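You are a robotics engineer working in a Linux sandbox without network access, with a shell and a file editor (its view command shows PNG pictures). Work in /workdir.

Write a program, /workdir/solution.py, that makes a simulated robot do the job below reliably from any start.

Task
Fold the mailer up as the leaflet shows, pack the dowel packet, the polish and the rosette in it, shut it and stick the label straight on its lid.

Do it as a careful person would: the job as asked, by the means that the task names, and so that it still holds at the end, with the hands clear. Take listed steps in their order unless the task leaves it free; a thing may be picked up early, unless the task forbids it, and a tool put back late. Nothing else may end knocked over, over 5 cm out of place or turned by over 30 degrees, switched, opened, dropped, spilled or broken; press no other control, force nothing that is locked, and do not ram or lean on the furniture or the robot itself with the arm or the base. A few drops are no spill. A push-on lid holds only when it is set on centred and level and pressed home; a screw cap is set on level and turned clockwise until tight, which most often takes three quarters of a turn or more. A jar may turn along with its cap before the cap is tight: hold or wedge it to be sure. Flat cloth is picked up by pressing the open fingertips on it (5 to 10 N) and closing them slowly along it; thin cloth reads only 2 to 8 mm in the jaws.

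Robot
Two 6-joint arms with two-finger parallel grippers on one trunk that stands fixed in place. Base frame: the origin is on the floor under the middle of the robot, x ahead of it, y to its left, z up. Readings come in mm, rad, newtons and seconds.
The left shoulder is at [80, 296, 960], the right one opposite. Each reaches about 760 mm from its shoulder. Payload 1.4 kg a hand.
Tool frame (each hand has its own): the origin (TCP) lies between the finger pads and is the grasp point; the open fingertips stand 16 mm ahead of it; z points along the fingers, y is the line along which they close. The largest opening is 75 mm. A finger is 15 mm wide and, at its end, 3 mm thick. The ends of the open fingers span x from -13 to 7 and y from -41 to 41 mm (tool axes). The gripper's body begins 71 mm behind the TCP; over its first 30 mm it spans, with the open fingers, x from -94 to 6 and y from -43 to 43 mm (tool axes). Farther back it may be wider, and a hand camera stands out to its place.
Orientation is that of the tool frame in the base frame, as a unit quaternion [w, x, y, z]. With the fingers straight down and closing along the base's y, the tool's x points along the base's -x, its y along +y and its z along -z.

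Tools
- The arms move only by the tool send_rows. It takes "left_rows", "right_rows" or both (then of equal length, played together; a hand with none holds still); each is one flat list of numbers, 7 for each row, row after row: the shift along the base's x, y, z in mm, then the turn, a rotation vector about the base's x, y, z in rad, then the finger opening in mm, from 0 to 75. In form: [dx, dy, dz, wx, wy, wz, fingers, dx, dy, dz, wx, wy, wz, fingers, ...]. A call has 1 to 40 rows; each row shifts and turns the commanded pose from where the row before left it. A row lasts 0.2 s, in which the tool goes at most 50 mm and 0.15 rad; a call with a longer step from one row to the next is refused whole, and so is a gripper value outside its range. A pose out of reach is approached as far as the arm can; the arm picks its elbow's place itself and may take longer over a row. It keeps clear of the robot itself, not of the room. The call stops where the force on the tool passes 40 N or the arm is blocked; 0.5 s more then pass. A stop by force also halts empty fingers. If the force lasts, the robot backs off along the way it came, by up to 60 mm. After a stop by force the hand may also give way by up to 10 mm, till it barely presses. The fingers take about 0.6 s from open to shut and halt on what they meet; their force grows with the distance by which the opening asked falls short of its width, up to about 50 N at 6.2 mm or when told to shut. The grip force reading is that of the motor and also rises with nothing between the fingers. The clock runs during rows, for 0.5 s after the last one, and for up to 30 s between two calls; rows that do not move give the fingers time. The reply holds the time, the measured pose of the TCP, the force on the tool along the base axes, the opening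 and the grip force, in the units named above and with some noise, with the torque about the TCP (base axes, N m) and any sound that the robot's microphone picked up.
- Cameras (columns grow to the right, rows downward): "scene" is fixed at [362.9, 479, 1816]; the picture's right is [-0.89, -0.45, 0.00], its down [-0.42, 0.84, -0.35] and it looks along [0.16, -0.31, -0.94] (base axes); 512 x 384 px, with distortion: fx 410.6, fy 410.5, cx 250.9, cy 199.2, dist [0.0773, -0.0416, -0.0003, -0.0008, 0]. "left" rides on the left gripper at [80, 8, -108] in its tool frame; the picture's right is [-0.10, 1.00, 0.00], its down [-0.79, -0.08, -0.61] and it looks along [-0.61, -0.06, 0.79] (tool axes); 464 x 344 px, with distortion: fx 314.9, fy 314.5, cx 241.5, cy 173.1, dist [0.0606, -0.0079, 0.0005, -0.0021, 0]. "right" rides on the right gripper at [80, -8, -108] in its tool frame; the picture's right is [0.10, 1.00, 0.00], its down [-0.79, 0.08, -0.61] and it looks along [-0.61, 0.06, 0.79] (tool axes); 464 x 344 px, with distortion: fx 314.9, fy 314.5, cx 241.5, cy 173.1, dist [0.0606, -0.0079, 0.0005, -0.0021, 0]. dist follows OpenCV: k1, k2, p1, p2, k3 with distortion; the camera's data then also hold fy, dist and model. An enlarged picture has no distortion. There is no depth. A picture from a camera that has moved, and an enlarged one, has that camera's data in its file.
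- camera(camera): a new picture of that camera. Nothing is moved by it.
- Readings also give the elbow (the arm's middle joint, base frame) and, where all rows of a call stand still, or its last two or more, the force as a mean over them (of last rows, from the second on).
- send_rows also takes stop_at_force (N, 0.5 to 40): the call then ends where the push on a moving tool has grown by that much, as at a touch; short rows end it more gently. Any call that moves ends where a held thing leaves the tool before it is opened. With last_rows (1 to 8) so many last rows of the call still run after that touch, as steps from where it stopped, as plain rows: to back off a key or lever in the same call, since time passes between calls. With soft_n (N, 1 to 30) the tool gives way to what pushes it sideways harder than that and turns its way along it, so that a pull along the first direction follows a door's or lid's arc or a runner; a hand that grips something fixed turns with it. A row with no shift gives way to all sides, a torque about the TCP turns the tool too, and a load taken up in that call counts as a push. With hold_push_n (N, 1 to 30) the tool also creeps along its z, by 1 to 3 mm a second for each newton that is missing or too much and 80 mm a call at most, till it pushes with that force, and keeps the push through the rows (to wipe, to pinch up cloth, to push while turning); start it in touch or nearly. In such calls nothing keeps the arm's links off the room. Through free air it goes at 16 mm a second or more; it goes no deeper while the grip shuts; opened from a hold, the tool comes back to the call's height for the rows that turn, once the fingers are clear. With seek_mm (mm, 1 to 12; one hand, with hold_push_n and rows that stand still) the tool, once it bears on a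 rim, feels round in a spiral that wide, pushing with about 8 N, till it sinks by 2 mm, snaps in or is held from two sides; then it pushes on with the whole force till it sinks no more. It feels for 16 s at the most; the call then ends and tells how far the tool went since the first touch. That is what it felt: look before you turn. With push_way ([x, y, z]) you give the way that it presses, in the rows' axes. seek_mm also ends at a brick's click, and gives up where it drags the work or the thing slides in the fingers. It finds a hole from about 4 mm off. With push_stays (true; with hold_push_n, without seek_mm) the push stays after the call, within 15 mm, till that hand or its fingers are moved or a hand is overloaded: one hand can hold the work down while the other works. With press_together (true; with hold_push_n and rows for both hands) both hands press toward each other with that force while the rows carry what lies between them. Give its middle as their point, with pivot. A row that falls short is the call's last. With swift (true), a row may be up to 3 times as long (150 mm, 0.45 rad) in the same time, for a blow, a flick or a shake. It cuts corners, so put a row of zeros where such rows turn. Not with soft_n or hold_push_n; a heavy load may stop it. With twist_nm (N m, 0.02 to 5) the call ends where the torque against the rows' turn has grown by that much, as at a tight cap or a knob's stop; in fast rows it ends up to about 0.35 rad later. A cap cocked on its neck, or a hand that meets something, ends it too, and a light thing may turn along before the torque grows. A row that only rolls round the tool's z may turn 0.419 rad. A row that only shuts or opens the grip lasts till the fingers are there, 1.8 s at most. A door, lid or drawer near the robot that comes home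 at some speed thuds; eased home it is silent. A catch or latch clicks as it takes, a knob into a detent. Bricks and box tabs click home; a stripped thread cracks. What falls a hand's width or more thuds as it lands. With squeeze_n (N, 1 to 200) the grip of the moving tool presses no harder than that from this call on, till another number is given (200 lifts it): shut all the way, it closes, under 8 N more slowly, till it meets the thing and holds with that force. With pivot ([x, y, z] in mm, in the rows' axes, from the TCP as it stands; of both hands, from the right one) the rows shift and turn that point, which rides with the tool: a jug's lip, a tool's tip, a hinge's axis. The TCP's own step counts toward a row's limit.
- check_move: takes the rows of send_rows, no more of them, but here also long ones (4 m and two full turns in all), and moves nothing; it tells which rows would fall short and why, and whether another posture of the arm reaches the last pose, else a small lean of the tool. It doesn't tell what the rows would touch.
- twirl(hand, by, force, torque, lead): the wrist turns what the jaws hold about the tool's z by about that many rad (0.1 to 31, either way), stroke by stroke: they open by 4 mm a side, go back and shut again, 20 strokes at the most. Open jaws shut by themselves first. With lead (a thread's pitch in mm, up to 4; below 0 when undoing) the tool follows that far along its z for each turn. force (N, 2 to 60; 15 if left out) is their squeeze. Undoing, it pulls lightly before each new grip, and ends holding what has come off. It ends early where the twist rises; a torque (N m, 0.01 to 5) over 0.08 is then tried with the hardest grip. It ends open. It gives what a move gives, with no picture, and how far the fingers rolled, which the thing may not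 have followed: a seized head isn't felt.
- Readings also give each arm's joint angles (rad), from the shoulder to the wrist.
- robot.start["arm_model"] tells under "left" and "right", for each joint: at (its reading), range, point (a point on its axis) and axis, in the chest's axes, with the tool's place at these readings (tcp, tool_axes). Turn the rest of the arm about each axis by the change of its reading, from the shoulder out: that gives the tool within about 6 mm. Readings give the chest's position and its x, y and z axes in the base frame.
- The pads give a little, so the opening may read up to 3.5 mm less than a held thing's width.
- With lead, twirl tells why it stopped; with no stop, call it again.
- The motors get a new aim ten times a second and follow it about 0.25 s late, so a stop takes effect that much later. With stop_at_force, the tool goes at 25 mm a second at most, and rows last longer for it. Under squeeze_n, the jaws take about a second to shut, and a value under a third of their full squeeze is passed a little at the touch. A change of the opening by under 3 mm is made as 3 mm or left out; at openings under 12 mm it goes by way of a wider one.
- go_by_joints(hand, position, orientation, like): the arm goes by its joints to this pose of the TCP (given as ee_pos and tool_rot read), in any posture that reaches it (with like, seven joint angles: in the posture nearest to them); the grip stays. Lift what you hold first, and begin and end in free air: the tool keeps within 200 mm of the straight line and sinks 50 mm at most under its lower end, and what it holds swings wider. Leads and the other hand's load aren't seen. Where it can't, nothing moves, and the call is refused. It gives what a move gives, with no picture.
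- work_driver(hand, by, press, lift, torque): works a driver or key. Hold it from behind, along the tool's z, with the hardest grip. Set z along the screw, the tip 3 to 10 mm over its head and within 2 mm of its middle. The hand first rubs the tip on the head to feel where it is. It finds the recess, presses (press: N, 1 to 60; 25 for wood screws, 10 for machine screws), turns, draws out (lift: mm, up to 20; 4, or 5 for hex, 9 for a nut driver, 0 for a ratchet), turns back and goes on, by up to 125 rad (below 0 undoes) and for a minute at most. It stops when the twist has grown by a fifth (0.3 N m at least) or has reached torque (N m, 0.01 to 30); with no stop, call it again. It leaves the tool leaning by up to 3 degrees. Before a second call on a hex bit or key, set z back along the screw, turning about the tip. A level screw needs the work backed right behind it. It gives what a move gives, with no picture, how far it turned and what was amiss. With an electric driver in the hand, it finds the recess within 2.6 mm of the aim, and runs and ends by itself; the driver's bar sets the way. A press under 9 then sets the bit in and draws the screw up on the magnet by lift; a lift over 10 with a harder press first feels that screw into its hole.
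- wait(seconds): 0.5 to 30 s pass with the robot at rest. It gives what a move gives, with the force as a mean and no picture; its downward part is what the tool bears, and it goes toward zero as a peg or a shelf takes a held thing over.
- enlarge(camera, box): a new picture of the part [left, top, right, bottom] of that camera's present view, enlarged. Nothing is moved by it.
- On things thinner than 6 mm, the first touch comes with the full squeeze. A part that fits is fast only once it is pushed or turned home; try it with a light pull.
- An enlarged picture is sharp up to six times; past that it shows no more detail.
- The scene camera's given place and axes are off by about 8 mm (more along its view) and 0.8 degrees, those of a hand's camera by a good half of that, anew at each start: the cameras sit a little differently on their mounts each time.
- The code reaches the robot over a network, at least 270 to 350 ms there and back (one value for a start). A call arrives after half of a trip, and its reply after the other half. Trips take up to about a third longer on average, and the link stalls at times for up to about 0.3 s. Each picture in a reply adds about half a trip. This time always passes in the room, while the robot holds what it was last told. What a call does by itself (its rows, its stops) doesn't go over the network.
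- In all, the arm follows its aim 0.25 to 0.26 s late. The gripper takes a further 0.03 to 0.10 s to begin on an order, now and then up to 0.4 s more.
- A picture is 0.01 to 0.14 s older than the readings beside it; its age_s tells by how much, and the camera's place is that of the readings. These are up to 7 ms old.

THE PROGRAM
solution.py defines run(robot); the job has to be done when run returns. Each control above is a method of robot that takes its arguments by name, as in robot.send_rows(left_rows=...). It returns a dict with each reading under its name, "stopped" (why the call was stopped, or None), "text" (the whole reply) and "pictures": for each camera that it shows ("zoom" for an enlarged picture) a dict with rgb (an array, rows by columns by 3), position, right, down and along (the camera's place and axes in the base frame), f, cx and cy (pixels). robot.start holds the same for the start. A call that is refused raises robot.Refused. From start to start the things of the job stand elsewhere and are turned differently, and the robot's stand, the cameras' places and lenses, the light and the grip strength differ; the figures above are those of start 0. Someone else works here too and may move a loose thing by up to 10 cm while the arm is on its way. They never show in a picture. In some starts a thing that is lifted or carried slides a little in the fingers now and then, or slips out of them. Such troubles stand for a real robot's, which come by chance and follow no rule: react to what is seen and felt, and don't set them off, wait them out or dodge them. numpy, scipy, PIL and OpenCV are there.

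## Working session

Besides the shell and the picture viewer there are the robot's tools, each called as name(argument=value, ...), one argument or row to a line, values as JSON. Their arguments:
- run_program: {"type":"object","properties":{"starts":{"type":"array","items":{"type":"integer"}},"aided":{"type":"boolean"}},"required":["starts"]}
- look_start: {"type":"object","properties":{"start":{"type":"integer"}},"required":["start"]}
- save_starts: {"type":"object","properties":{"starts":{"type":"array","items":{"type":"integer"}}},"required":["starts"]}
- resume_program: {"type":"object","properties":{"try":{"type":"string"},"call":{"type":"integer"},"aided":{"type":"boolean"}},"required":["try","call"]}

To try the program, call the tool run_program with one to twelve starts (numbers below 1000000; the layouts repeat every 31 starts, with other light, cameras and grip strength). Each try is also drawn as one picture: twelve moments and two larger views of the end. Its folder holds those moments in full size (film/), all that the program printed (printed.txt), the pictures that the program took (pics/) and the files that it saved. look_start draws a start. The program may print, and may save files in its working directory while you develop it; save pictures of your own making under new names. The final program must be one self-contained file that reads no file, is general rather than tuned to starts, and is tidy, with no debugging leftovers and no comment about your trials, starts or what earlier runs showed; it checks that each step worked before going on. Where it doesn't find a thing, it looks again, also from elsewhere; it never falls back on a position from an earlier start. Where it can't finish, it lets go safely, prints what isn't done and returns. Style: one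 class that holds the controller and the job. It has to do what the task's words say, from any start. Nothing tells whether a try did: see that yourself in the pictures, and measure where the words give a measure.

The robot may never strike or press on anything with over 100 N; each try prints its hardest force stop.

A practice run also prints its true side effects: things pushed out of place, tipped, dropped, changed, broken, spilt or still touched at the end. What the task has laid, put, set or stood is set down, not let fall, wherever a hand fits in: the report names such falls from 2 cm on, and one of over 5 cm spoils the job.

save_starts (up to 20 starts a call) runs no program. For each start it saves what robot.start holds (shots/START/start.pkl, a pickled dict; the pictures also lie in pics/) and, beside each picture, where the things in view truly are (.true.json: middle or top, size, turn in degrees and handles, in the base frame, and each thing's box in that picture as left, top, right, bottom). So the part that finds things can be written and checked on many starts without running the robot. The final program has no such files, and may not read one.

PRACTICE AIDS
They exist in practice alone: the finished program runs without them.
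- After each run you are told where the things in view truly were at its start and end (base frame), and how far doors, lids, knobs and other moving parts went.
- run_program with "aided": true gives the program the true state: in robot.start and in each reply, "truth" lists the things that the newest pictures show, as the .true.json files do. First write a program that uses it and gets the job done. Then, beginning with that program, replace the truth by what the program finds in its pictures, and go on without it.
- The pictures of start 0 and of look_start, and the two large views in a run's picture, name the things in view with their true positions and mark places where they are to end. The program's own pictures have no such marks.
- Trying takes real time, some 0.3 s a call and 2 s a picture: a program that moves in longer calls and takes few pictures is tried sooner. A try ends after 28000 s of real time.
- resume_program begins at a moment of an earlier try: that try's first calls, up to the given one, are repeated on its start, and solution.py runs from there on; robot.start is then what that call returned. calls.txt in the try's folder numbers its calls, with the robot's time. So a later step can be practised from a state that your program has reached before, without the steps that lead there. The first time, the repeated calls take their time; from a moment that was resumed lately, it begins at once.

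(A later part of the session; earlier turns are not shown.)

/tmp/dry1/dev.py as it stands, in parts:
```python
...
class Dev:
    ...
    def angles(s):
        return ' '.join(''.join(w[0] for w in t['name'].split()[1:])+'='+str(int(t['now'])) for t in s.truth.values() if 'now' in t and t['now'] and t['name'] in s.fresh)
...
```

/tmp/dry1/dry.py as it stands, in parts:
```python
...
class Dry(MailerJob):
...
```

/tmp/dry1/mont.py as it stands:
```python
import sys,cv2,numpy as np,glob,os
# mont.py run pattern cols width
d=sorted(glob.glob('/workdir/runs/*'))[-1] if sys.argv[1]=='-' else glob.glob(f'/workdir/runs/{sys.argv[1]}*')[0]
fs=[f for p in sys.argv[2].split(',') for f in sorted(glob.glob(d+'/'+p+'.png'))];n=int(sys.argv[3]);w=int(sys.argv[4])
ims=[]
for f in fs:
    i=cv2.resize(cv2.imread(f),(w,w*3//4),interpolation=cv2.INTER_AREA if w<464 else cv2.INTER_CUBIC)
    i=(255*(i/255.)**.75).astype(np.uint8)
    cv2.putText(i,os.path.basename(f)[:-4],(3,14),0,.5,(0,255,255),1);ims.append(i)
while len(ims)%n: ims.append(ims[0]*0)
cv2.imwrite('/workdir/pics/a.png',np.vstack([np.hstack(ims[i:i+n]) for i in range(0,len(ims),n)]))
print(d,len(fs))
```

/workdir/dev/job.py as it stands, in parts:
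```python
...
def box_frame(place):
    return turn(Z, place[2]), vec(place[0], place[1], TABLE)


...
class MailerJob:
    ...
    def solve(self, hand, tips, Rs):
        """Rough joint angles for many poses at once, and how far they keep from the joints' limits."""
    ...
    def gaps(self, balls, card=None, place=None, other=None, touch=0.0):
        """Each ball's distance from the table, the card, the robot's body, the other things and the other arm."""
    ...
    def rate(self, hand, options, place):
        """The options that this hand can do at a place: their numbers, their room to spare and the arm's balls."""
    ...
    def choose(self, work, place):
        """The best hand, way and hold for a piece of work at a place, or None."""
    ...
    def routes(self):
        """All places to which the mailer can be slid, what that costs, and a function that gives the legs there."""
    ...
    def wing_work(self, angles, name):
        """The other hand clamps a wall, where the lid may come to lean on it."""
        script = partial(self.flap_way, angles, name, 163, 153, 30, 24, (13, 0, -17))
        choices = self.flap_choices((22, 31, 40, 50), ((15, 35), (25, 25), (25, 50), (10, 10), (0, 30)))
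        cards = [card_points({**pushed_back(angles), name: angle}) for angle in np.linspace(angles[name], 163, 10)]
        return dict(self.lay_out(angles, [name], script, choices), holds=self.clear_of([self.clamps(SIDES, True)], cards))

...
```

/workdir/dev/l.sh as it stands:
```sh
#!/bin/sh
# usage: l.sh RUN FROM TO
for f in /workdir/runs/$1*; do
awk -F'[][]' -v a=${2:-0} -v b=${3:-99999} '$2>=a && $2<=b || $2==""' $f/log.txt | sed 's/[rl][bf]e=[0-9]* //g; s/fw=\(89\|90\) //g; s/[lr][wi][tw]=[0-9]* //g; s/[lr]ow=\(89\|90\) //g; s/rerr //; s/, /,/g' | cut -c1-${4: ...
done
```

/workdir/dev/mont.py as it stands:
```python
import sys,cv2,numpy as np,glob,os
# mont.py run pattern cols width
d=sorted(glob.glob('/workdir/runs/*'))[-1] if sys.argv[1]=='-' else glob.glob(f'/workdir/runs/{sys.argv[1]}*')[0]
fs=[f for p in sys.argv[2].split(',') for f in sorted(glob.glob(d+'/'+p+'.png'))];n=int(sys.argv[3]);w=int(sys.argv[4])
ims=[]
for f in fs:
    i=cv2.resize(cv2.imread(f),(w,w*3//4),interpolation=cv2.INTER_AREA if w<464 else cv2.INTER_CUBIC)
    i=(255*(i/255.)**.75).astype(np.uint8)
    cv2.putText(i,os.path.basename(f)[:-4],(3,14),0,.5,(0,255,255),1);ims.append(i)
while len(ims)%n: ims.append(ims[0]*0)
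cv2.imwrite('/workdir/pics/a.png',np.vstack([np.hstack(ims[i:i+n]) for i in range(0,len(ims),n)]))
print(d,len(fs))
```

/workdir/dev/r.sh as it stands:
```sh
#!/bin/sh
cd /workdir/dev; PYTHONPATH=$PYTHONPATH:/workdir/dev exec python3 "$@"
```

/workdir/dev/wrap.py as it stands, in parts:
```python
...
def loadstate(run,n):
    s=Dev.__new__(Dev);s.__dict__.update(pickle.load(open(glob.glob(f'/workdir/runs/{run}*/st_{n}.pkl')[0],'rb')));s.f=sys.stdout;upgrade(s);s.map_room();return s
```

```bash
cd /workdir/dev; ./l.sh 082 0 2000 230
```

```text
[939] fold fold the tuck 11.2
[939] plan left (0.0,0,35,0,-1) 11.2 [66.0,44.1,94.1] [-0.9,0.1,-0.4] [0.0,-1.0,-0.2] 26.0 0.0
[941] refine right [-1.6,-0.5,-1.1] 93.3 165
[944] hold r tipM [65.0,43.8,94.6] err [-1.0,-0.3,0.5] 0.2 F [-0.0,0.1,1.7] g 2.2
[946] refine left [0.8,-2.2,-0.4] 113.0 167
[952] [15] plan [ 0.  -4.5 -2.2] extra [0. 0. 0.] lag -1.4/3.6 held [ 0.3 -4.  -0.5] l tipM [-0.9,22.1,181.4] err [-1.2,-3.9,-4.2] 1.3 F [0.1,5.0,2.1] g 0.0
[953] [29] plan [ 0.  -3.8 -3.3] extra [ 0.  -0.1  0.4] lag 0.6/3.5 held [ 0.  -7.4 -1. ] l tipM [-1.4,10.0,177.0] err [-1.8,-0.8,-2.6] 0.5 F [1.2,5.2,2.7] g 0.0
[954] [44] plan [ 0.  -2.9 -4.1] extra [-0.  -0.6  0.5] lag 2.2/4.2 held [ 0.  -9.9 -1.2] l tipM [-1.6,1.5,172.1] err [-1.8,1.5,-0.3] 0.7 F [0.3,3.9,2.9] g 0.0
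[955] [58] plan [ 0.  -1.7 -4.7] extra [-0.  -0.8  0.1] lag 8.3/9.6 held [  0.1 -10.   -1.4] l tipM [-1.8,-0.3,170.7] err [-2.0,7.1,6.1] 1.9 F [-0.5,5.3,4.8] g 0.0
[956] [58] plan [ 0.  -1.7 -4.7] extra [ 0.  -1.2 -0.8] lag 0.3/2.2 held [  0.  -10.   -1.3] l tipM [-2.0,-5.4,164.1] err [-2.1,2.1,-0.4] 0.7 F [0.1,2.9,6.0] g 0.0
[957] [73] plan [ 0.  -0.5 -5. ] extra [ 0.  -0.9 -1.1] lag -1.7/2.9 held [ 0.1 -9.8 -1.3] l tipM [-1.4,-7.8,154.3] err [-1.5,2.2,-1.9] 0.4 F [-1.2,2.9,5.3] g 0.0
[958] [88] plan [ 0.   0.8 -5. ] extra [ 0.  -0.6 -1.1] lag -0.4/3.7 held [ 0.  -9.3 -1.4] l tipM [-3.8,-6.1,147.6] err [-3.9,4.0,0.1] 1.1 F [-0.3,0.7,6.6] g 0.0
[959] [102] plan [ 0.   2.  -4.6] extra [ 0.  -0.4 -1.2] lag -0.0/3.6 held [-0.1 -7.9 -1.2] l tipM [-1.7,-3.1,140.4] err [-1.6,4.5,1.5] 1.3 F [-1.0,0.8,6.1] g 0.0
[960] [117] plan [ 0.   3.1 -3.9] extra [ 0.  -0.1 -1.2] lag 2.4/5.4 held [-0.8 -1.7 -1.3] l tipM [-2.2,6.2,136.3] err [-1.9,8.4,4.8] 1.7 F [-0.6,-2.0,5.4] g 0.0
[961] peek bw=90 rw=1 lw=1 l=15 t=108 | in ([397.0,105.0,746.0],-102.0)
[965] MARK done t 2808.3
[967] match 1 77.3 229.3 ['tuck']
[969] match 2 75.7 443.3 []
[969] seen [397.0,101.9,-103.1] bw=90 l=16 t=55 | true rw=1 lw=1 l=12 t=58 (([401.0,103.0,743.0],-102.0),([397.0,104.0,741.0],-102.0)) 5.6
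[969] MARK fold the tuck t 2824.8
[969] fold fold the left wing 9.9
[969] plan left (1.0,40,(15,35),45) 9.9 [89.7,-6.0,42.0] [0.0,0.4,-0.9] [1.0,0.0,0.0] 26.0 0.0
[973] refine right [0.3,-0.1,-0.9] 57.3 93
[977] hold r tipM [88.1,-5.7,43.1] err [-1.6,0.3,1.1] 0.4 F [0.2,-0.1,4.4] g 8.7
[979] refine left [-1.2,2.3,0.7] 68.9 103
[983] [18,29] plan [ 0.9 -2.4 -1.3] extra [0. 0. 0.] lag 1.6/4.9 held [-2.6 -5.6 -1.9] l tipM [-110.3,23.3,93.8] err [1.7,-2.1,-1.6] 0.7 F [-0.1,3.0,0.5] g 0.0
[984] [36,26] plan [ 1.7 -2.1 -1. ] extra [-0.3 -0.5  0.1] lag 2.3/5.6 held [-3.9 -8.9 -3. ] l tipM [-110.7,14.9,92.6] err [1.3,0.6,1.7] 0.7 F [-1.3,4.3,0.0] g 0.0
[985] [54,23] plan [ 2.3 -1.5 -0.6] extra [-0.1 -1.  -0.2] lag 2.4/4.2 held [ -4.2 -10.5  -3.3] l tipM [-109.0,7.5,91.5] err [-0.6,1.3,2.8] 0.6 F [-3.7,4.6,1.9] g 0.0
[986] [72,19] plan [ 2.7 -0.8 -0.3] extra [ 0.4 -1.  -0.2] lag 4.2/8.1 held [ -4.  -10.2  -3.2] l tipM [-103.2,7.5,93.2] err [-1.9,6.4,4.7] 1.4 F [-4.5,3.6,2.2] g 0.0
[987] [72,19] plan [ 2.7 -0.8 -0.3] extra [ 0.9 -1.2 -0.2] lag 0.4/8.1 held [ -4.  -10.3  -3.2] l tipM [-99.2,6.3,95.6] err [1.9,5.2,7.1] 1.7 F [-2.8,4.4,1.8] g 0.0
[988] [91,16] plan [2.8 0.  0. ] extra [ 1.3 -0.8 -0.1] lag -0.7/7.1 held [-3.4 -9.3 -3.1] l tipM [-90.7,5.7,97.7] err [1.2,5.5,7.6] 1.9 F [-5.2,3.0,1.6] g 0.0
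[989] [109,11] plan [2.7 0.9 0.2] extra [ 1.4 -0.4 -0. ] lag -4.6/6.3 held [-2.9 -8.1 -2.8] l tipM [-77.9,9.4,102.7] err [3.7,5.0,8.9] 2.0 F [-3.2,2.1,1.3] g 0.0
[990] [127,6] plan [2.3 1.7 0.2] extra [ 1.  -0.3 -0. ] lag -7.2/7.3 held [-3.2 -7.7 -2.7] l tipM [-66.8,17.9,109.0] err [4.3,5.2,11.4] 2.6 F [-2.3,1.8,0.6] g 0.0
[991] [145,1] plan [1.6 2.3 0. ] extra [ 0.5 -0.6 -0.1] lag -7.3/7.3 held [-3.5 -7.5 -2.5] l tipM [-60.0,31.0,111.3] err [2.8,6.9,11.0] 2.4 F [-0.7,-2.1,1.4] g 0.0
[992] [163,-1] plan [ 0.8  2.7 -0.1] extra [ 0.4 -1.3 -0. ] lag -5.1/5.1 held [-3.6 -7.1 -2.3] l tipM [-57.0,39.5,109.9] err [0.6,5.7,9.1] 1.7 F [-0.6,-1.8,2.3] g 0.0
[993] peek rw=1 lw=3 l=25 t=48 | in ([392.0,110.0,743.0],-99.0)
[997] MARK done t 2904.9
[1000] match 1 76.4 216.0 []
[1000] seen [389.1,108.5,-100.3] bw=90 l=22 t=46 lw=88 | true  (([393.0,110.0,743.0],-99.0),([389.0,111.0,741.0],-99.0)) 1.6
[1000] MARK fold the left wing t 2917.1
[1000] fold fold the tuck 11.6
[1000] plan left (1.5,0,35,-15,-1) 11.6 [66.0,37.1,92.0] [-0.9,0.2,-0.4] [0.0,-0.9,-0.4] 26.0 0.0
[1002] refine right [-1.2,0.1,-0.4] 111.5 179
[1004] hold r tipM [64.5,37.6,93.9] err [-1.5,0.5,1.9] 0.5 F [0.0,1.1,1.4] g 2.2
[1006] refine left [-0.7,-1.4,-2.4] 96.7 185
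[1009] [55] plan [ 0.  -0.3 -1.2] extra [0. 0. 0.] lag -3.5/4.2 held [ 0.1 -0.2  0.1] l tipM [-1.4,-19.4,155.3] err [-1.4,-3.2,-2.9] 1.1 F [-0.8,0.8,1.4] g 0.0
[1010] [65] plan [ 0.  -0.1 -2.4] extra [-0.   0.3  0.4] lag -3.5/4.2 held [ 0.1 -0.3  0.1] l tipM [-1.6,-20.3,149.4] err [-1.7,-2.6,-3.4] 0.9 F [-1.5,0.3,2.2] g 0.0
[1011] [74] plan [ 0.   0.4 -3.6] extra [-0.   0.5  0.9] lag -4.3/4.8 held [ 0.1 -0.2  0. ] l tipM [-2.7,-19.8,142.6] err [-2.8,-1.5,-4.6] 1.3 F [0.0,-0.2,1.7] g 0.0
[1012] [84] plan [ 0.   1.3 -4.7] extra [-0.   0.4  1.5] lag -2.7/3.3 held [ 0.  -0.1 -0.1] l tipM [-2.8,-18.7,138.3] err [-2.9,-1.0,-3.2] 1.3 F [0.6,-0.4,3.3] g 0.0
[1013] [93] plan [ 0.   2.1 -4.5] extra [-0.   0.2  2. ] lag -0.5/1.4 held [-0.1  1.3 -0.3] l tipM [-1.8,-15.8,134.7] err [-1.8,0.5,-1.3] 0.6 F [-0.0,-1.5,2.5] g 0.0
[1014] [103] plan [ 0.   2.9 -4.1] extra [-0.  -0.   2.1] lag 0.0/0.5 held [-0.   3.1 -0.9] l tipM [-1.4,-11.2,129.6] err [-1.3,1.4,-0.8] 0.4 F [-1.9,-2.6,3.0] g 0.0
[1015] [112] plan [ 0.   3.5 -3.6] extra [-0.  -0.3  2.1] lag 3.2/3.2 held [ 0.6  7.6 -1.4] l tipM [-0.6,-5.1,127.6] err [-0.6,2.7,2.2] 0.7 F [-0.7,-4.3,2.4] g 0.0
[1016] [112] plan [ 0.   3.5 -3.6] extra [-0.  -0.1  1.8] lag -0.1/1.5 held [ 0.7  9.1 -1.6] l tipM [-3.0,-0.6,125.7] err [-3.6,2.7,0.7] 1.2 F [1.5,-4.4,2.1] g 0.0
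[1017] [122] plan [ 0.   4.1 -3. ] extra [-0.  -0.5  1.6] lag 2.4/2.7 held [ 2.  12.5 -1.6] l tipM [0.3,4.0,123.1] err [-0.6,2.0,2.3] 0.6 F [-0.6,-4.2,2.3] g 0.0
[1018] peek bw=90 rw=0 lw=3 l=22 t=106 | in ([413.0,103.0,743.0],-103.0)
[1022] MARK done t 2977.2
[1024] match 1 74.1 209.6 ['tuck']
[1026] match 2 73.8 421.4 []
[1026] seen [401.9,104.6,-102.0] bw=90 l=21 t=58 lw=85 | true rw=0 lw=3 l=17 t=60 (([406.0,106.0,743.0],-101.0),([402.0,107.0,741.0],-101.0)) 4.9
[1026] MARK fold the tuck t 2992.6
[1026] fold fold the right wing None
[1028] best 0 3 120
[1028] FAILURE there is no place at which the hands reach the mailer ['shut_once','fold_once','relocate']
[1029] match 1 73.7 208.4 []
[1029] seen [402.4,104.4,-102.0] bw=90 l=22 t=56 lw=84 | true  (([406.0,106.0,743.0],-101.0),([402.0,107.0,741.0],-101.0)) 1.5
[1029] fold fold the right wing None
[1030] best 0 3 120
[1030] FAILURE there is no place at which the hands reach the mailer ['shut_once','fold_once','relocate']
[1031] match 1 73.5 208.1 []
[1031] seen [402.4,104.5,-102.0] bw=90 l=22 t=56 lw=84 | true  (([406.0,106.0,743.0],-101.0),([402.0,107.0,741.0],-101.0)) 1.5
[1031] fold fold the right wing None
[1032] best 0 3 120
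[1032] FAILURE there is no place at which the hands reach the mailer ['shut_once','fold_once','relocate']
[1033] match 1 73.9 209.5 []
[1033] seen [402.4,104.5,-102.0] bw=90 l=22 t=56 lw=84 | true  (([406.0,106.0,743.0],-101.0),([402.0,107.0,741.0],-101.0)) 1.5
[1033] fold fold the right wing None
[1034] best 0 3 120
[1034] FAILURE there is no place at which the hands reach the mailer ['shut_once','fold_once','relocate']
[1035] match 1 73.3 207.0 []
[1035] seen [402.4,104.4,-102.0] bw=90 l=22 t=56 lw=84 | true  (([406.0,106.0,743.0],-101.0),([402.0,107.0,741.0],-101.0)) 1.5
[1035] fold fold the right wing None
[1036] best 0 3 120
[1036] FAILURE there is no place at which the hands reach the mailer ['shut_once','fold_once','relocate']
[1037] match 1 73.7 208.7 []
[1037] seen [402.4,104.5,-102.0] bw=90 l=22 t=56 lw=84 | true  (([406.0,106.0,743.0],-101.0),([402.0,107.0,741.0],-101.0)) 1.5
[1037] fold fold the right wing None
[1038] best 0 3 120
[1038] FAILURE there is no place at which the hands reach the mailer ['shut_once','fold_once','relocate']
[1038] Traceback (most recent call last):
  File "/workdir/dev/wrap.py",line 82,in go_on
    s.persist(step);s.mark('STEP '+name)
    ~~~~~~~~~^^^^^^
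  File "/workdir/dev/job.py",line 2523,in persist
    raise failure
  File "/workdir/dev/job.py",line 2517,in persist
    if not step():
           ~~~~^^
  File "/workdir/dev/job.py",line 2391,in shut_once
    return self.fold_once(self.next_flaps)
           ~~~~~~~~~~~~~~^^^^^^^^^^^^^^^^^
  File "/workdir/dev/job.py",line 2380,in fold_once
    self.relocate(self.outlook(next_folds))
    ~~~~~~~~~~~~~^^^^^^^^^^^^^^^^^^^^^^^^^^
  File "/workdir/dev/job.py",line 2340,in relocate
    raise Failure("there is no place at which the hands reach the mailer")
job.Failure: there is no place at which the hands reach the mailer
```

```bash
cd /workdir/dev; ls /workdir/runs/082_start20/*.png | head -40; python3 mont.py 082 'p0961s,p0967s,p0993s,p1000s,p1018s,p1026l,p1026r,p1024s' 3 512
```

```text
/workdir/runs/082_start20/film.png
/workdir/runs/082_start20/p0941r.png
/workdir/runs/082_start20/p0946l.png
/workdir/runs/082_start20/p0961s.png
/workdir/runs/082_start20/p0967s.png
/workdir/runs/082_start20/p0969l.png
/workdir/runs/082_start20/p0973r.png
/workdir/runs/082_start20/p0979l.png
/workdir/runs/082_start20/p0993s.png
/workdir/runs/082_start20/p1000s.png
/workdir/runs/082_start20/p1002r.png
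/workdir/runs/082_start20/p1006l.png
/workdir/runs/082_start20/p1018s.png
/workdir/runs/082_start20/p1024s.png
/workdir/runs/082_start20/p1026l.png
/workdir/runs/082_start20/p1028s.png
/workdir/runs/082_start20/p1029s.png
/workdir/runs/082_start20/p1030s.png
/workdir/runs/082_start20/p1031s.png
/workdir/runs/082_start20/p1032s.png
/workdir/runs/082_start20/p1033s.png
/workdir/runs/082_start20/p1034s.png
/workdir/runs/082_start20/p1035s.png
/workdir/runs/082_start20/p1036s.png
/workdir/runs/082_start20/p1037s.png
/workdir/runs/082_start20/p1038s.png
/workdir/runs/082_start20 7
```

View /workdir/pics/a.png

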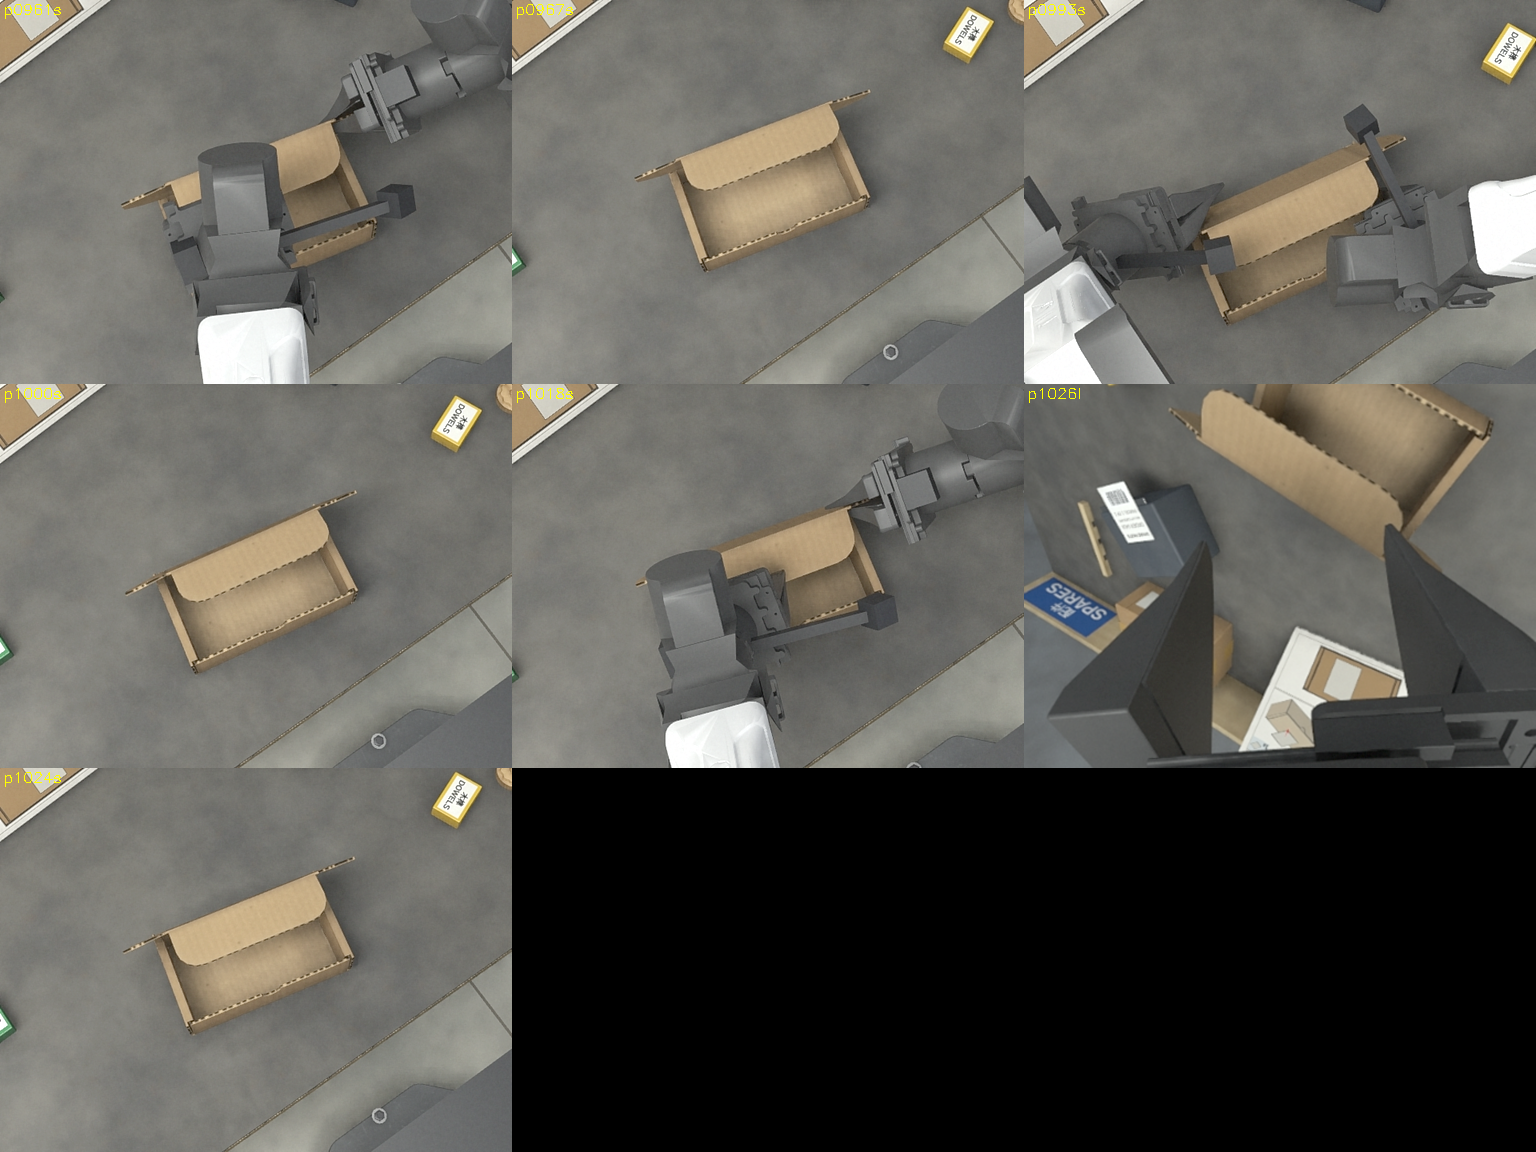

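```bash
cd /workdir/dev; ./l.sh 080 985 1056 200 | grep -v refine | cut -c1-200 | head -60; cat > /tmp/t2.py <<'EOF'
from dry import *
b=Dry(loadstate('082',1026),quiet=False);b.tries.clear()
print({k:round(v) for k,v in b.angles.items()},b.place)
for lid in (12,17,21,25):
  for tuck in (58,66):
   for lw in (0,85,95):
    a={**b.angles,'lid':lid,'tuck':tuck,'left wing':lw}
    w=b.wing_work(a,'right wing');h=w['holds']
    print(lid,tuck,lw,len(h['tip']),Counter(map(tuple,h['tip'][:,0,[0,2]].round().tolist())).most_common(6),'gap',np.sort(w['gap'])[-1],(lambda p:p and p['score'])(b.choose(w,b.place)))
EOF
./r.sh /tmp/t2.py
```

```text
[988] [18,27] plan [ 0.9 -2.4 -1.2] extra [0. 0. 0.] lag 1.1/3.8 held [-1.1 -3.9 -3.4] l tipM [-108.9,25.9,94.3] err [3.0,-2.3,-2.0] 1.0 F [-1.1,3.0,0.4] g 0.0
[989]  bw=91 lw=10 l=22 | in ([398.0,99.0,743.0],-100.0)
[990] [36,24] plan [ 1.7 -2.1 -0.9] extra [-0.2 -0.4  0.1] lag 3.0/5.5 held [-1.8 -6.1 -3.7] l tipM [-109.5,20.0,93.0] err [1.1,2.2,2.3] 1.0 F [-1.4,5.6,-0.3] g 0.0
[991]  bw=91 lw=16 l=22 | in ([398.0,99.0,743.0],-100.0)
[992] [54,20] plan [ 2.3 -1.6 -0.6] extra [-0.1 -1.  -0.2] lag -2.8/2.8 held [-2.1 -6.7 -3.8] l tipM [-104.9,7.7,89.3] err [1.6,-2.8,-0.2] 1.1 F [-2.0,3.6,0.2] g 0.0
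[993]  bw=91 lw=44 l=22 | in ([398.0,99.0,743.0],-100.0)
[994] [72,17] plan [ 2.7 -0.8 -0.2] extra [-0.1 -0.8 -0.1] lag -6.1/8.9 held [-0.8 -5.1 -3.9] l tipM [-94.2,-0.7,89.0] err [5.0,-7.1,-0.7] 2.1 F [-2.7,2.0,-1.1] g 0.0
[995]  lw=78 l=15 | in ([396.0,99.0,743.0],-100.0)
[996] [91,14] plan [2.8 0.  0. ] extra [-0.6 -0.1  0.2] lag 0.5/4.3 held [ 0.8 -2.2 -3.5] l tipM [-87.5,5.2,91.0] err [1.2,-1.7,-0.1] 0.7 F [-3.2,0.4,-1.7] g 0.0
[997]  lw=89 l=13 | in ([398.0,97.0,743.0],-100.0)
[998] [109,9] plan [2.7 0.9 0.1] extra [-0.6  0.2  0.3] lag 2.7/3.9 held [ 3.2  2.4 -2.7] l tipM [-76.3,13.9,96.0] err [0.8,0.9,1.1] 0.3 F [-2.8,1.3,-1.5] g 0.0
[999]  lw=105 l=10 t=90 | in ([401.0,94.0,743.0],-101.0)
[1000] [127,3] plan [2.3 1.7 0.1] extra [-0.6  0.5  0.3] lag 3.8/3.9 held [ 5.5  6.5 -2.5] l tipM [-66.1,27.4,100.9] err [-1.4,2.7,1.9] 0.8 F [-2.5,0.5,-0.8] g 0.0
[1001]  lw=119 l=7 t=90 | in ([407.0,89.0,743.0],-102.0)
[1002] [127,3] plan [2.3 1.7 0.1] extra [-0.2  0.7  0.4] lag -3.2/3.5 held [ 5.6  6.7 -2.5] l tipM [-60.7,32.3,103.4] err [1.6,3.4,4.4] 1.0 F [-1.4,-2.4,0.5] g 0.0
[1003]  lw=129 l=6 t=90 | in ([407.0,88.0,743.0],-103.0)
[1004] [145,-2] plan [ 1.6  2.3 -0.1] extra [-0.5  0.2  0.4] lag 0.1/3.3 held [ 6.7  8.3 -1.6] l tipM [-55.5,44.2,104.6] err [-2.2,3.9,3.2] 0.9 F [-0.8,-2.9,-0.1] g 0.0
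[1005]  lw=147 l=5 t=90 | in ([409.0,87.0,744.0],-103.0)
[1006] [163,-3] plan [ 0.8  2.7 -0.2] extra [-0.1 -0.1  0.4] lag -0.2/4.9 held [ 8.6 10.8 -0.6] l tipM [-50.1,55.8,106.0] err [-3.1,4.5,3.9] 1.3 F [-1.6,-3.3,0.5] g 0.0
[1007]  lw=161 l=2 t=90 | in ([411.0,85.0,744.0],-104.0)
[1008] peek lw=161 l=2 t=90 | in ([411.0,85.0,744.0],-104.0)
[1012] MARK done t 2915.1
[1015] match 1 76.4 251.5 []
[1015] seen [401.3,91.5,-103.2] bw=90 l=11 t=89 lw=90 | true  (([405.0,93.0,743.0],-102.0),([401.0,94.0,741.0],-102.0)) 1.3
[1015] MARK fold the left wing t 2926.1
[1015] fold fold the right wing 10.7
[1015] plan right (1.6,31,(15,35),90) 10.7 [-89.7,-18.0,42.0] [0.0,0.8,-0.6] [-1.0,0.0,0.0] 26.0 0.0
[1020] hold l tipM [-89.9,-17.5,42.9] err [-0.2,0.5,0.9] 0.4 F [-0.8,-2.2,1.9] g 8.7
[1027] [18,24] plan [-0.9 -2.5 -1.1] extra [0. 0. 0.] lag 4.1/6.8 held [ 3.4 -3.3 -0.6] r tipM [113.9,34.8,95.9] err [1.1,2.5,-3.0] 0.5 F [-0.2,4.6,0.3] g 0.0
[1028]  rw=15 lw=90 | in ([403.0,90.0,743.0],-104.0)
[1029] [18,24] plan [-0.9 -2.5 -1.1] extra [ 0.3 -0.7  0.1] lag -7.2/7.3 held [ 4.1 -4.3 -0.7] r tipM [120.2,22.1,88.3] err [4.2,-6.4,-9.6] 2.8 F [0.8,3.1,-1.3] g 0.0
[1030]  rw=32 lw=90 | in ([402.0,90.0,743.0],-105.0)
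[1031] [36,21] plan [-1.7 -2.1 -0.8] extra [ 0.6 -0.1  0.3] lag -3.9/7.5 held [ 3.8 -4.1 -0.7] r tipM [116.5,15.8,89.2] err [2.3,-4.7,-6.1] 1.6 F [0.9,3.7,-1.3] g 0.0
[1032]  rw=42 lw=90 | in ([402.0,90.0,743.0],-105.0)
[1033] [54,17] plan [-2.3 -1.6 -0.5] extra [0.5 0.6 0.6] lag 2.9/5.1 held [ 3.6 -3.9 -0.9] r tipM [108.5,19.6,96.2] err [-0.1,4.7,1.9] 0.9 F [0.7,3.5,-0.6] g 0.0
[1034]  rw=47 lw=90 | in ([402.0,90.0,743.0],-105.0)
[1035] [72,14] plan [-2.7 -0.8 -0.2] extra [ 0.5 -0.1  0.3] lag -0.4/3.4 held [ 0.9 -1.6 -2.4] r tipM [98.4,9.4,94.4] err [-1.9,-1.8,-0.2] 0.7 F [0.5,1.3,0.1] g 0.0
[1036]  rw=70 lw=90 | in ([404.0,93.0,743.0],-104.0)
[1037] [91,10] plan [-2.8  0.   0. ] extra [0.5 0.1 0.4] lag 1.3/1.6 held [-1.6  1.  -2.7] r tipM [86.2,15.0,99.0] err [-1.2,2.3,4.2] 1.0 F [3.3,0.0,1.1] g 0.0
[1038]  rw=87 lw=90 | in ([406.0,95.0,743.0],-103.0)
[1039] [109,5] plan [-2.7  0.9  0.1] extra [ 0.4 -0.1  0.4] lag 1.7/1.7 held [-4.4  3.5 -2.7] r tipM [72.7,21.1,101.6] err [-1.2,1.7,3.9] 1.1 F [2.6,-1.4,1.3] g 0.0
[1040]  rw=108 lw=90 l=9 | in ([409.0,98.0,743.0],-102.0)
[1041] [127,0] plan [-2.3  1.7 -0. ] extra [ 0.1 -0.1  0.4] lag 2.8/2.9 held [-7.4  6.6 -1.5] r tipM [61.0,32.3,103.6] err [-0.1,2.2,3.1] 0.6 F [4.3,-2.4,0.6] g 0.0
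[1042]  rw=126 lw=90 l=5 | in ([413.0,101.0,744.0],-101.0)
[1043] [145,-5] plan [-1.6  2.3 -0.2] extra [-0.2  0.1  0.4] lag 4.7/5.7 held [-11.4  10.2  -0.2] r tipM [53.6,44.1,104.7] err [1.6,1.9,1.3] 0.6 F [2.3,-2.8,0.3] g 0.0
[1044]  rw=138 lw=90 l=1 t=90 | in ([418.0,104.0,745.0],-100.0)
[1045] [145,-5] plan [-1.6  2.3 -0.2] extra [-0.8  0.4  0.4] lag -3.5/5.4 held [-11.4  10.6   0. ] r tipM [43.9,48.6,113.6] err [-4.2,2.5,9.1] 1.7 F [2.6,-2.9,1.4] g 0.0
[1046]  rw=154 lw=90 l=0 t=90 | in ([418.0,104.0,745.0],-100.0)
[1047] [163,-6] plan [-0.8  2.7 -0.3] extra [-0.1  0.3  0.4] lag -3.7/3.7 held [-12.   10.7   0.6] r tipM [41.6,58.3,111.1] err [-1.3,4.6,6.5] 1.5 F [1.4,-3.0,0.5] g 0.0
[1048]  rw=172 lw=90 l=-1 t=90 | in ([419.0,104.0,745.0],-100.0)
[1049] peek rw=172 lw=90 l=-1 t=90 | in ([419.0,104.0,745.0],-100.0)
[1053] MARK done t 3000.8
[1055] match 1 79.8 264.5 []
[1055] seen [410.9,95.2,-101.6] bw=90 l=8 t=86 lw=91 rw=96 | true  (([414.0,97.0,743.0],-101.0),([410.0,98.0,741.0],-101.0)) 0.9
[1055] MARK fold the right wing t 3007.6
[1055] fold shut the lid 9.0
[1055] plan left (6.0,(0,25),-20,-1) 9.0
  File "/workdir/dev/wrap.py",line 82,in go_on
    s.persist(step);s.mark('STEP '+name)
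    ~~~~~~~~~^^^^^^
{'front wall': 90, 'back wall': 90, 'lid': 21, 'tuck': 58, 'left front ear': 89, 'right front ear': 89, 'left back ear': 89, 'right back ear': 89, 'left wing': 85, 'right wing': 0, 'left outer wall': 89, 'right outer wall': 89, 'left wall top': 86, 'right wall top': 86, 'left inner wall': 92, 'right inner wall': 92} [ 401.87832488  104.64590365 -101.98869298]
12 58 0 149 [((-90.0, 46.0), 40), ((90.0, 46.0), 38), ((-90.0, 42.0), 27), ((90.0, 42.0), 25), ((-22.0, 46.0), 2), ((-29.0, 42.0), 2)] gap 7.0 12.5
12 58 85 130 [((-90.0, 46.0), 40), ((90.0, 46.0), 38), ((-90.0, 42.0), 27), ((90.0, 42.0), 25)] gap 7.0 11.357769955767886
12 58 95 122 [((90.0, 46.0), 38), ((-90.0, 46.0), 35), ((90.0, 42.0), 25), ((-90.0, 42.0), 23), ((-57.0, 46.0), 1)] gap 7.0 11.357769955767886
12 66 0 135 [((-90.0, 46.0), 37), ((90.0, 46.0), 35), ((-90.0, 42.0), 24), ((90.0, 42.0), 22), ((-22.0, 46.0), 2), ((-29.0, 42.0), 2)] gap 7.0 12.3
12 66 85 118 [((-90.0, 46.0), 37), ((90.0, 46.0), 35), ((-90.0, 42.0), 24), ((90.0, 42.0), 22)] gap 7.0 11.05
12 66 95 110 [((90.0, 46.0), 35), ((-90.0, 46.0), 32), ((90.0, 42.0), 22), ((-90.0, 42.0), 20), ((-57.0, 46.0), 1)] gap 7.0 11.05
17 58 0 102 [((-90.0, 46.0), 29), ((90.0, 46.0), 24), ((-90.0, 42.0), 20), ((90.0, 42.0), 16), ((-22.0, 46.0), 2), ((-36.0, 46.0), 2)] gap 7.0 11.394540587168617
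17 58 85 87 [((-90.0, 46.0), 28), ((90.0, 46.0), 24), ((-90.0, 42.0), 19), ((90.0, 42.0), 16)] gap 7.0 6.009125763611497
17 58 95 75 [((90.0, 46.0), 24), ((-90.0, 46.0), 21), ((90.0, 42.0), 16), ((-90.0, 42.0), 14)] gap 7.0 6.009125763611497
17 66 0 87 [((-90.0, 46.0), 24), ((90.0, 46.0), 21), ((-90.0, 42.0), 17), ((90.0, 42.0), 14), ((-22.0, 46.0), 2), ((-36.0, 46.0), 2)] gap 7.0 9.842483778424434
17 66 85 75 [((-90.0, 46.0), 24), ((90.0, 46.0), 21), ((-90.0, 42.0), 16), ((90.0, 42.0), 14)] gap 7.0 -1.2370015061595439
17 66 95 65 [((90.0, 46.0), 21), ((-90.0, 46.0), 18), ((90.0, 42.0), 14), ((-90.0, 42.0), 12)] gap 7.0 -1.2370015061595439
21 58 0 67 [((-90.0, 46.0), 19), ((-90.0, 42.0), 14), ((90.0, 46.0), 14), ((90.0, 42.0), 11), ((-22.0, 46.0), 2), ((-22.0, 42.0), 1)] gap 7.0 7.9833485534271205
21 58 85 57 [((-90.0, 46.0), 18), ((-90.0, 42.0), 14), ((90.0, 46.0), 14), ((90.0, 42.0), 11)] gap 7.0 None
21 58 95 45 [((90.0, 46.0), 14), ((-90.0, 46.0), 12), ((90.0, 42.0), 11), ((-90.0, 42.0), 8)] gap 7.0 None
21 66 0 50 [((-90.0, 46.0), 15), ((90.0, 46.0), 12), ((-90.0, 42.0), 10), ((90.0, 42.0), 7), ((-22.0, 42.0), 1), ((-22.0, 46.0), 1)] gap 7.0 4.632489183526317
21 66 85 44 [((-90.0, 46.0), 15), ((90.0, 46.0), 12), ((-90.0, 42.0), 10), ((90.0, 42.0), 7)] gap 7.0 None
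21 66 95 35 [((90.0, 46.0), 12), ((-90.0, 46.0), 10), ((90.0, 42.0), 7), ((-90.0, 42.0), 6)] gap 7.0 None
25 58 0 49 [((-90.0, 46.0), 15), ((90.0, 46.0), 11), ((-90.0, 42.0), 10), ((90.0, 42.0), 6), ((-22.0, 42.0), 1), ((-22.0, 46.0), 1)] gap 7.0 5.625741013485502
25 58 85 41 [((-90.0, 46.0), 15), ((90.0, 46.0), 11), ((-90.0, 42.0), 9), ((90.0, 42.0), 6)] gap 7.0 None
25 58 95 29 [((90.0, 46.0), 11), ((-90.0, 46.0), 8), ((90.0, 42.0), 6), ((-90.0, 42.0), 4)] gap 7.0 None
25 66 0 32 [((-90.0, 46.0), 11), ((90.0, 46.0), 8), ((-90.0, 42.0), 5), ((90.0, 42.0), 4), ((-22.0, 42.0), 1), ((-22.0, 46.0), 1)] gap 7.0 2.982824021301937
25 66 85 28 [((-90.0, 46.0), 11), ((90.0, 46.0), 8), ((-90.0, 42.0), 5), ((90.0, 42.0), 4)] gap 7.0 None
25 66 95 21 [((90.0, 46.0), 8), ((-90.0, 46.0), 7), ((90.0, 42.0), 4), ((-90.0, 42.0), 2)] gap 7.0 None
```

```bash
cd /workdir/dev; cat > /tmp/t2.py <<'EOF'
from dry import *
b=Dry(loadstate('082',1026),quiet=False);b.tries.clear()
a={**b.angles,'lid':21,'tuck':58,'left wing':85}
w=b.wing_work(a,'right wing');h=w['holds']
M,o=box_frame(b.place)
for hand in SIDES:
    k,sp,balls=b.rate(hand,w,b.place);print(hand,'ways',len(k))
    q,sl=b.solve(hand,o+h['tip']@M.T,M@h['R']);B=b.balls(hand,q,h['opening'])
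    g=b.gaps(B[:,0],h['cards'][0],b.place,touch=TOUCH);g1=b.gaps(B[:,1],h['cards'][0],b.place,touch=TOUCH)
    for i in range(len(q)):
        if h['tip'][i,0,0]<0 and hand=='left' or sl[i].min()>0.07: print(hand,h['tip'][i,0].round(),h['R'][i,0][:,2].round(2),'wide',(-h['R'][i,0][:,0]).round(2),'slack',sl[i].round(2),'gap',g[i].min().round(),g[i].argmin(),g1[i].min().round(),g1[i].argmin())
places,costs,leg=b.routes();print(len(places),places.min(0),places.max(0))
EOF
./r.sh /tmp/t2.py
```

```text
left ways 0
left [-90. -24.  42.] [ 0.    0.17 -0.98] wide [ 0.   -0.98 -0.17] slack [-0.9  -0.89] gap 9.0 25 12.0 25
left [-90. -24.  46.] [ 0.    0.17 -0.98] wide [ 0.   -0.98 -0.17] slack [-0.9  -0.89] gap 7.0 25 12.0 25
left [-90. -24.  46.] [ 0.    0.26 -0.97] wide [ 0.   -0.97 -0.26] slack [-0.89 -0.89] gap 15.0 25 23.0 25
left [-90. -18.  42.] [ 0.    0.17 -0.98] wide [ 0.   -0.98 -0.17] slack [-0.9 -0.9] gap 5.0 25 6.0 25
left [-90. -18.  42.] [ 0.    0.26 -0.97] wide [ 0.   -0.97 -0.26] slack [-0.89 -0.89] gap 13.0 25 17.0 25
left [-90. -18.  46.] [ 0.    0.26 -0.97] wide [ 0.   -0.97 -0.26] slack [-0.89 -0.89] gap 10.0 25 17.0 25
left [-90. -18.  46.] [ 0.    0.34 -0.94] wide [ 0.   -0.94 -0.34] slack [-0.89 -0.89] gap 19.0 25 27.0 25
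left [-90. -12.  42.] [ 0.    0.26 -0.97] wide [ 0.   -0.97 -0.26] slack [-0.9  -0.89] gap 8.0 25 11.0 25
left [-90. -12.  42.] [ 0.    0.34 -0.94] wide [ 0.   -0.94 -0.34] slack [-0.89 -0.89] gap 15.0 37 22.0 25
left [-90. -12.  46.] [ 0.    0.26 -0.97] wide [ 0.   -0.97 -0.26] slack [-0.9  -0.89] gap 5.0 25 11.0 25
left [-90. -12.  46.] [ 0.    0.34 -0.94] wide [ 0.   -0.94 -0.34] slack [-0.89 -0.89] gap 14.0 25 22.0 25
left [-90. -12.  46.] [ 0.    0.42 -0.91] wide [ 0.   -0.91 -0.42] slack [-0.89 -0.89] gap 20.0 39 32.0 25
left [-90.  -6.  42.] [ 0.    0.26 -0.97] wide [ 0.   -0.97 -0.26] slack [-0.9  -0.89] gap 5.0 25 5.0 25
left [-90.  -6.  42.] [ 0.    0.34 -0.94] wide [ 0.   -0.94 -0.34] slack [-0.89 -0.89] gap 12.0 25 16.0 25
left [-90.  -6.  42.] [ 0.    0.42 -0.91] wide [ 0.   -0.91 -0.42] slack [-0.89 -0.89] gap 16.0 37 26.0 25
left [-90.  -6.  46.] [ 0.    0.34 -0.94] wide [ 0.   -0.94 -0.34] slack [-0.89 -0.89] gap 9.0 25 16.0 25
left [-90.  -6.  46.] [ 0.    0.42 -0.91] wide [ 0.   -0.91 -0.42] slack [-0.89 -0.89] gap 18.0 25 26.0 25
left [-90.  -6.  46.] [ 0.    0.5  -0.87] wide [ 0.   -0.87 -0.5 ] slack [-0.89 -0.89] gap 20.0 9 37.0 25
left [-90.   0.  42.] [ 0.    0.34 -0.94] wide [ 0.   -0.94 -0.34] slack [-0.9  -0.89] gap 9.0 25 10.0 25
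left [-90.   0.  42.] [ 0.    0.42 -0.91] wide [ 0.   -0.91 -0.42] slack [-0.9  -0.89] gap 14.0 37 20.0 25
left [-90.   0.  46.] [ 0.    0.34 -0.94] wide [ 0.   -0.94 -0.34] slack [-0.9  -0.89] gap 5.0 25 10.0 25
left [-90.   0.  46.] [ 0.    0.42 -0.91] wide [ 0.   -0.91 -0.42] slack [-0.9  -0.89] gap 13.0 25 20.0 25
left [-90.   0.  46.] [ 0.    0.5  -0.87] wide [ 0.   -0.87 -0.5 ] slack [-0.89 -0.89] gap 19.0 37 31.0 25
left [-90.   6.  42.] [ 0.    0.42 -0.91] wide [ 0.   -0.91 -0.42] slack [-0.9  -0.89] gap 13.0 37 14.0 25
left [-90.   6.  42.] [ 0.    0.5  -0.87] wide [ 0.   -0.87 -0.5 ] slack [-0.9  -0.89] gap 13.0 37 25.0 25
left [-90.   6.  46.] [ 0.    0.42 -0.91] wide [ 0.   -0.91 -0.42] slack [-0.9  -0.89] gap 10.0 25 14.0 25
left [-90.   6.  46.] [ 0.    0.5  -0.87] wide [ 0.   -0.87 -0.5 ] slack [-0.9  -0.89] gap 16.0 37 25.0 25
left [-90.   6.  46.] [ 0.    0.57 -0.82] wide [ 0.   -0.82 -0.57] slack [-0.9  -0.89] gap 19.0 37 36.0 25
left [-90.  12.  42.] [ 0.    0.42 -0.91] wide [ 0.   -0.91 -0.42] slack [-0.9  -0.89] gap 11.0 25 8.0 25
left [-90.  12.  42.] [ 0.    0.5  -0.87] wide [ 0.   -0.87 -0.5 ] slack [-0.9  -0.89] gap 11.0 37 19.0 25
left [-90.  12.  46.] [ 0.    0.5  -0.87] wide [ 0.   -0.87 -0.5 ] slack [-0.9  -0.89] gap 14.0 25 19.0 25
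left [-90.  12.  46.] [ 0.    0.57 -0.82] wide [ 0.   -0.82 -0.57] slack [-0.9  -0.89] gap 16.0 37 30.0 25
right ways 96
right [ 90. -24.  42.] [ 0.    0.17 -0.98] wide [ 0.   -0.98 -0.17] slack [0.19 0.2 ] gap 9.0 22 12.0 22
right [ 90. -24.  46.] [ 0.    0.17 -0.98] wide [ 0.   -0.98 -0.17] slack [0.19 0.2 ] gap 7.0 22 12.0 22
right [ 90. -24.  46.] [ 0.    0.26 -0.97] wide [ 0.   -0.97 -0.26] slack [0.22 0.24] gap 15.0 22 23.0 22
right [ 90. -18.  42.] [ 0.    0.17 -0.98] wide [ 0.   -0.98 -0.17] slack [0.17 0.19] gap 5.0 22 6.0 22
right [ 90. -18.  42.] [ 0.    0.26 -0.97] wide [ 0.   -0.97 -0.26] slack [0.2  0.23] gap 13.0 22 17.0 22
right [ 90. -18.  46.] [ 0.    0.26 -0.97] wide [ 0.   -0.97 -0.26] slack [0.2  0.23] gap 10.0 22 17.0 22
right [ 90. -18.  46.] [ 0.    0.34 -0.94] wide [ 0.   -0.94 -0.34] slack [0.23 0.27] gap 19.0 22 27.0 22
right [ 90. -12.  42.] [ 0.    0.26 -0.97] wide [ 0.   -0.97 -0.26] slack [0.19 0.21] gap 8.0 22 11.0 22
right [ 90. -12.  42.] [ 0.    0.34 -0.94] wide [ 0.   -0.94 -0.34] slack [0.22 0.25] gap 15.0 37 22.0 22
right [ 90. -12.  46.] [ 0.    0.26 -0.97] wide [ 0.   -0.97 -0.26] slack [0.19 0.21] gap 5.0 22 11.0 22
right [ 90. -12.  46.] [ 0.    0.34 -0.94] wide [ 0.   -0.94 -0.34] slack [0.22 0.25] gap 14.0 22 22.0 22
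right [ 90. -12.  46.] [ 0.    0.42 -0.91] wide [ 0.   -0.91 -0.42] slack [0.24 0.29] gap 20.0 39 32.0 22
right [90. -6. 42.] [ 0.    0.26 -0.97] wide [ 0.   -0.97 -0.26] slack [0.18 0.2 ] gap 5.0 22 5.0 22
right [90. -6. 42.] [ 0.    0.34 -0.94] wide [ 0.   -0.94 -0.34] slack [0.2  0.24] gap 12.0 22 16.0 22
right [90. -6. 42.] [ 0.    0.42 -0.91] wide [ 0.   -0.91 -0.42] slack [0.23 0.27] gap 16.0 37 26.0 22
right [90. -6. 46.] [ 0.    0.34 -0.94] wide [ 0.   -0.94 -0.34] slack [0.2  0.24] gap 9.0 22 16.0 22
right [90. -6. 46.] [ 0.    0.42 -0.91] wide [ 0.   -0.91 -0.42] slack [0.23 0.27] gap 18.0 22 26.0 22
right [90. -6. 46.] [ 0.    0.5  -0.87] wide [ 0.   -0.87 -0.5 ] slack [0.25 0.3 ] gap 20.0 8 35.0 33
right [90.  0. 42.] [ 0.    0.34 -0.94] wide [ 0.   -0.94 -0.34] slack [0.19 0.22] gap 9.0 22 10.0 22
right [90.  0. 42.] [ 0.    0.42 -0.91] wide [ 0.   -0.91 -0.42] slack [0.21 0.25] gap 14.0 37 20.0 22
right [90.  0. 46.] [ 0.    0.42 -0.91] wide [ 0.   -0.91 -0.42] slack [0.21 0.25] gap 13.0 22 20.0 22
right [90.  0. 46.] [ 0.    0.5  -0.87] wide [ 0.   -0.87 -0.5 ] slack [0.23 0.29] gap 19.0 37 31.0 22
right [90.  6. 42.] [ 0.    0.5  -0.87] wide [ 0.   -0.87 -0.5 ] slack [0.22 0.27] gap 13.0 37 25.0 22
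right [90.  6. 46.] [ 0.    0.5  -0.87] wide [ 0.   -0.87 -0.5 ] slack [0.21 0.27] gap 16.0 37 25.0 22
right [90.  6. 46.] [ 0.    0.57 -0.82] wide [ 0.   -0.82 -0.57] slack [0.23 0.3 ] gap 19.0 37 35.0 6
15806 [ 296.87832488 -135.35409635 -101.98869298] [581.87832488 449.64590365 250.51130702]
```

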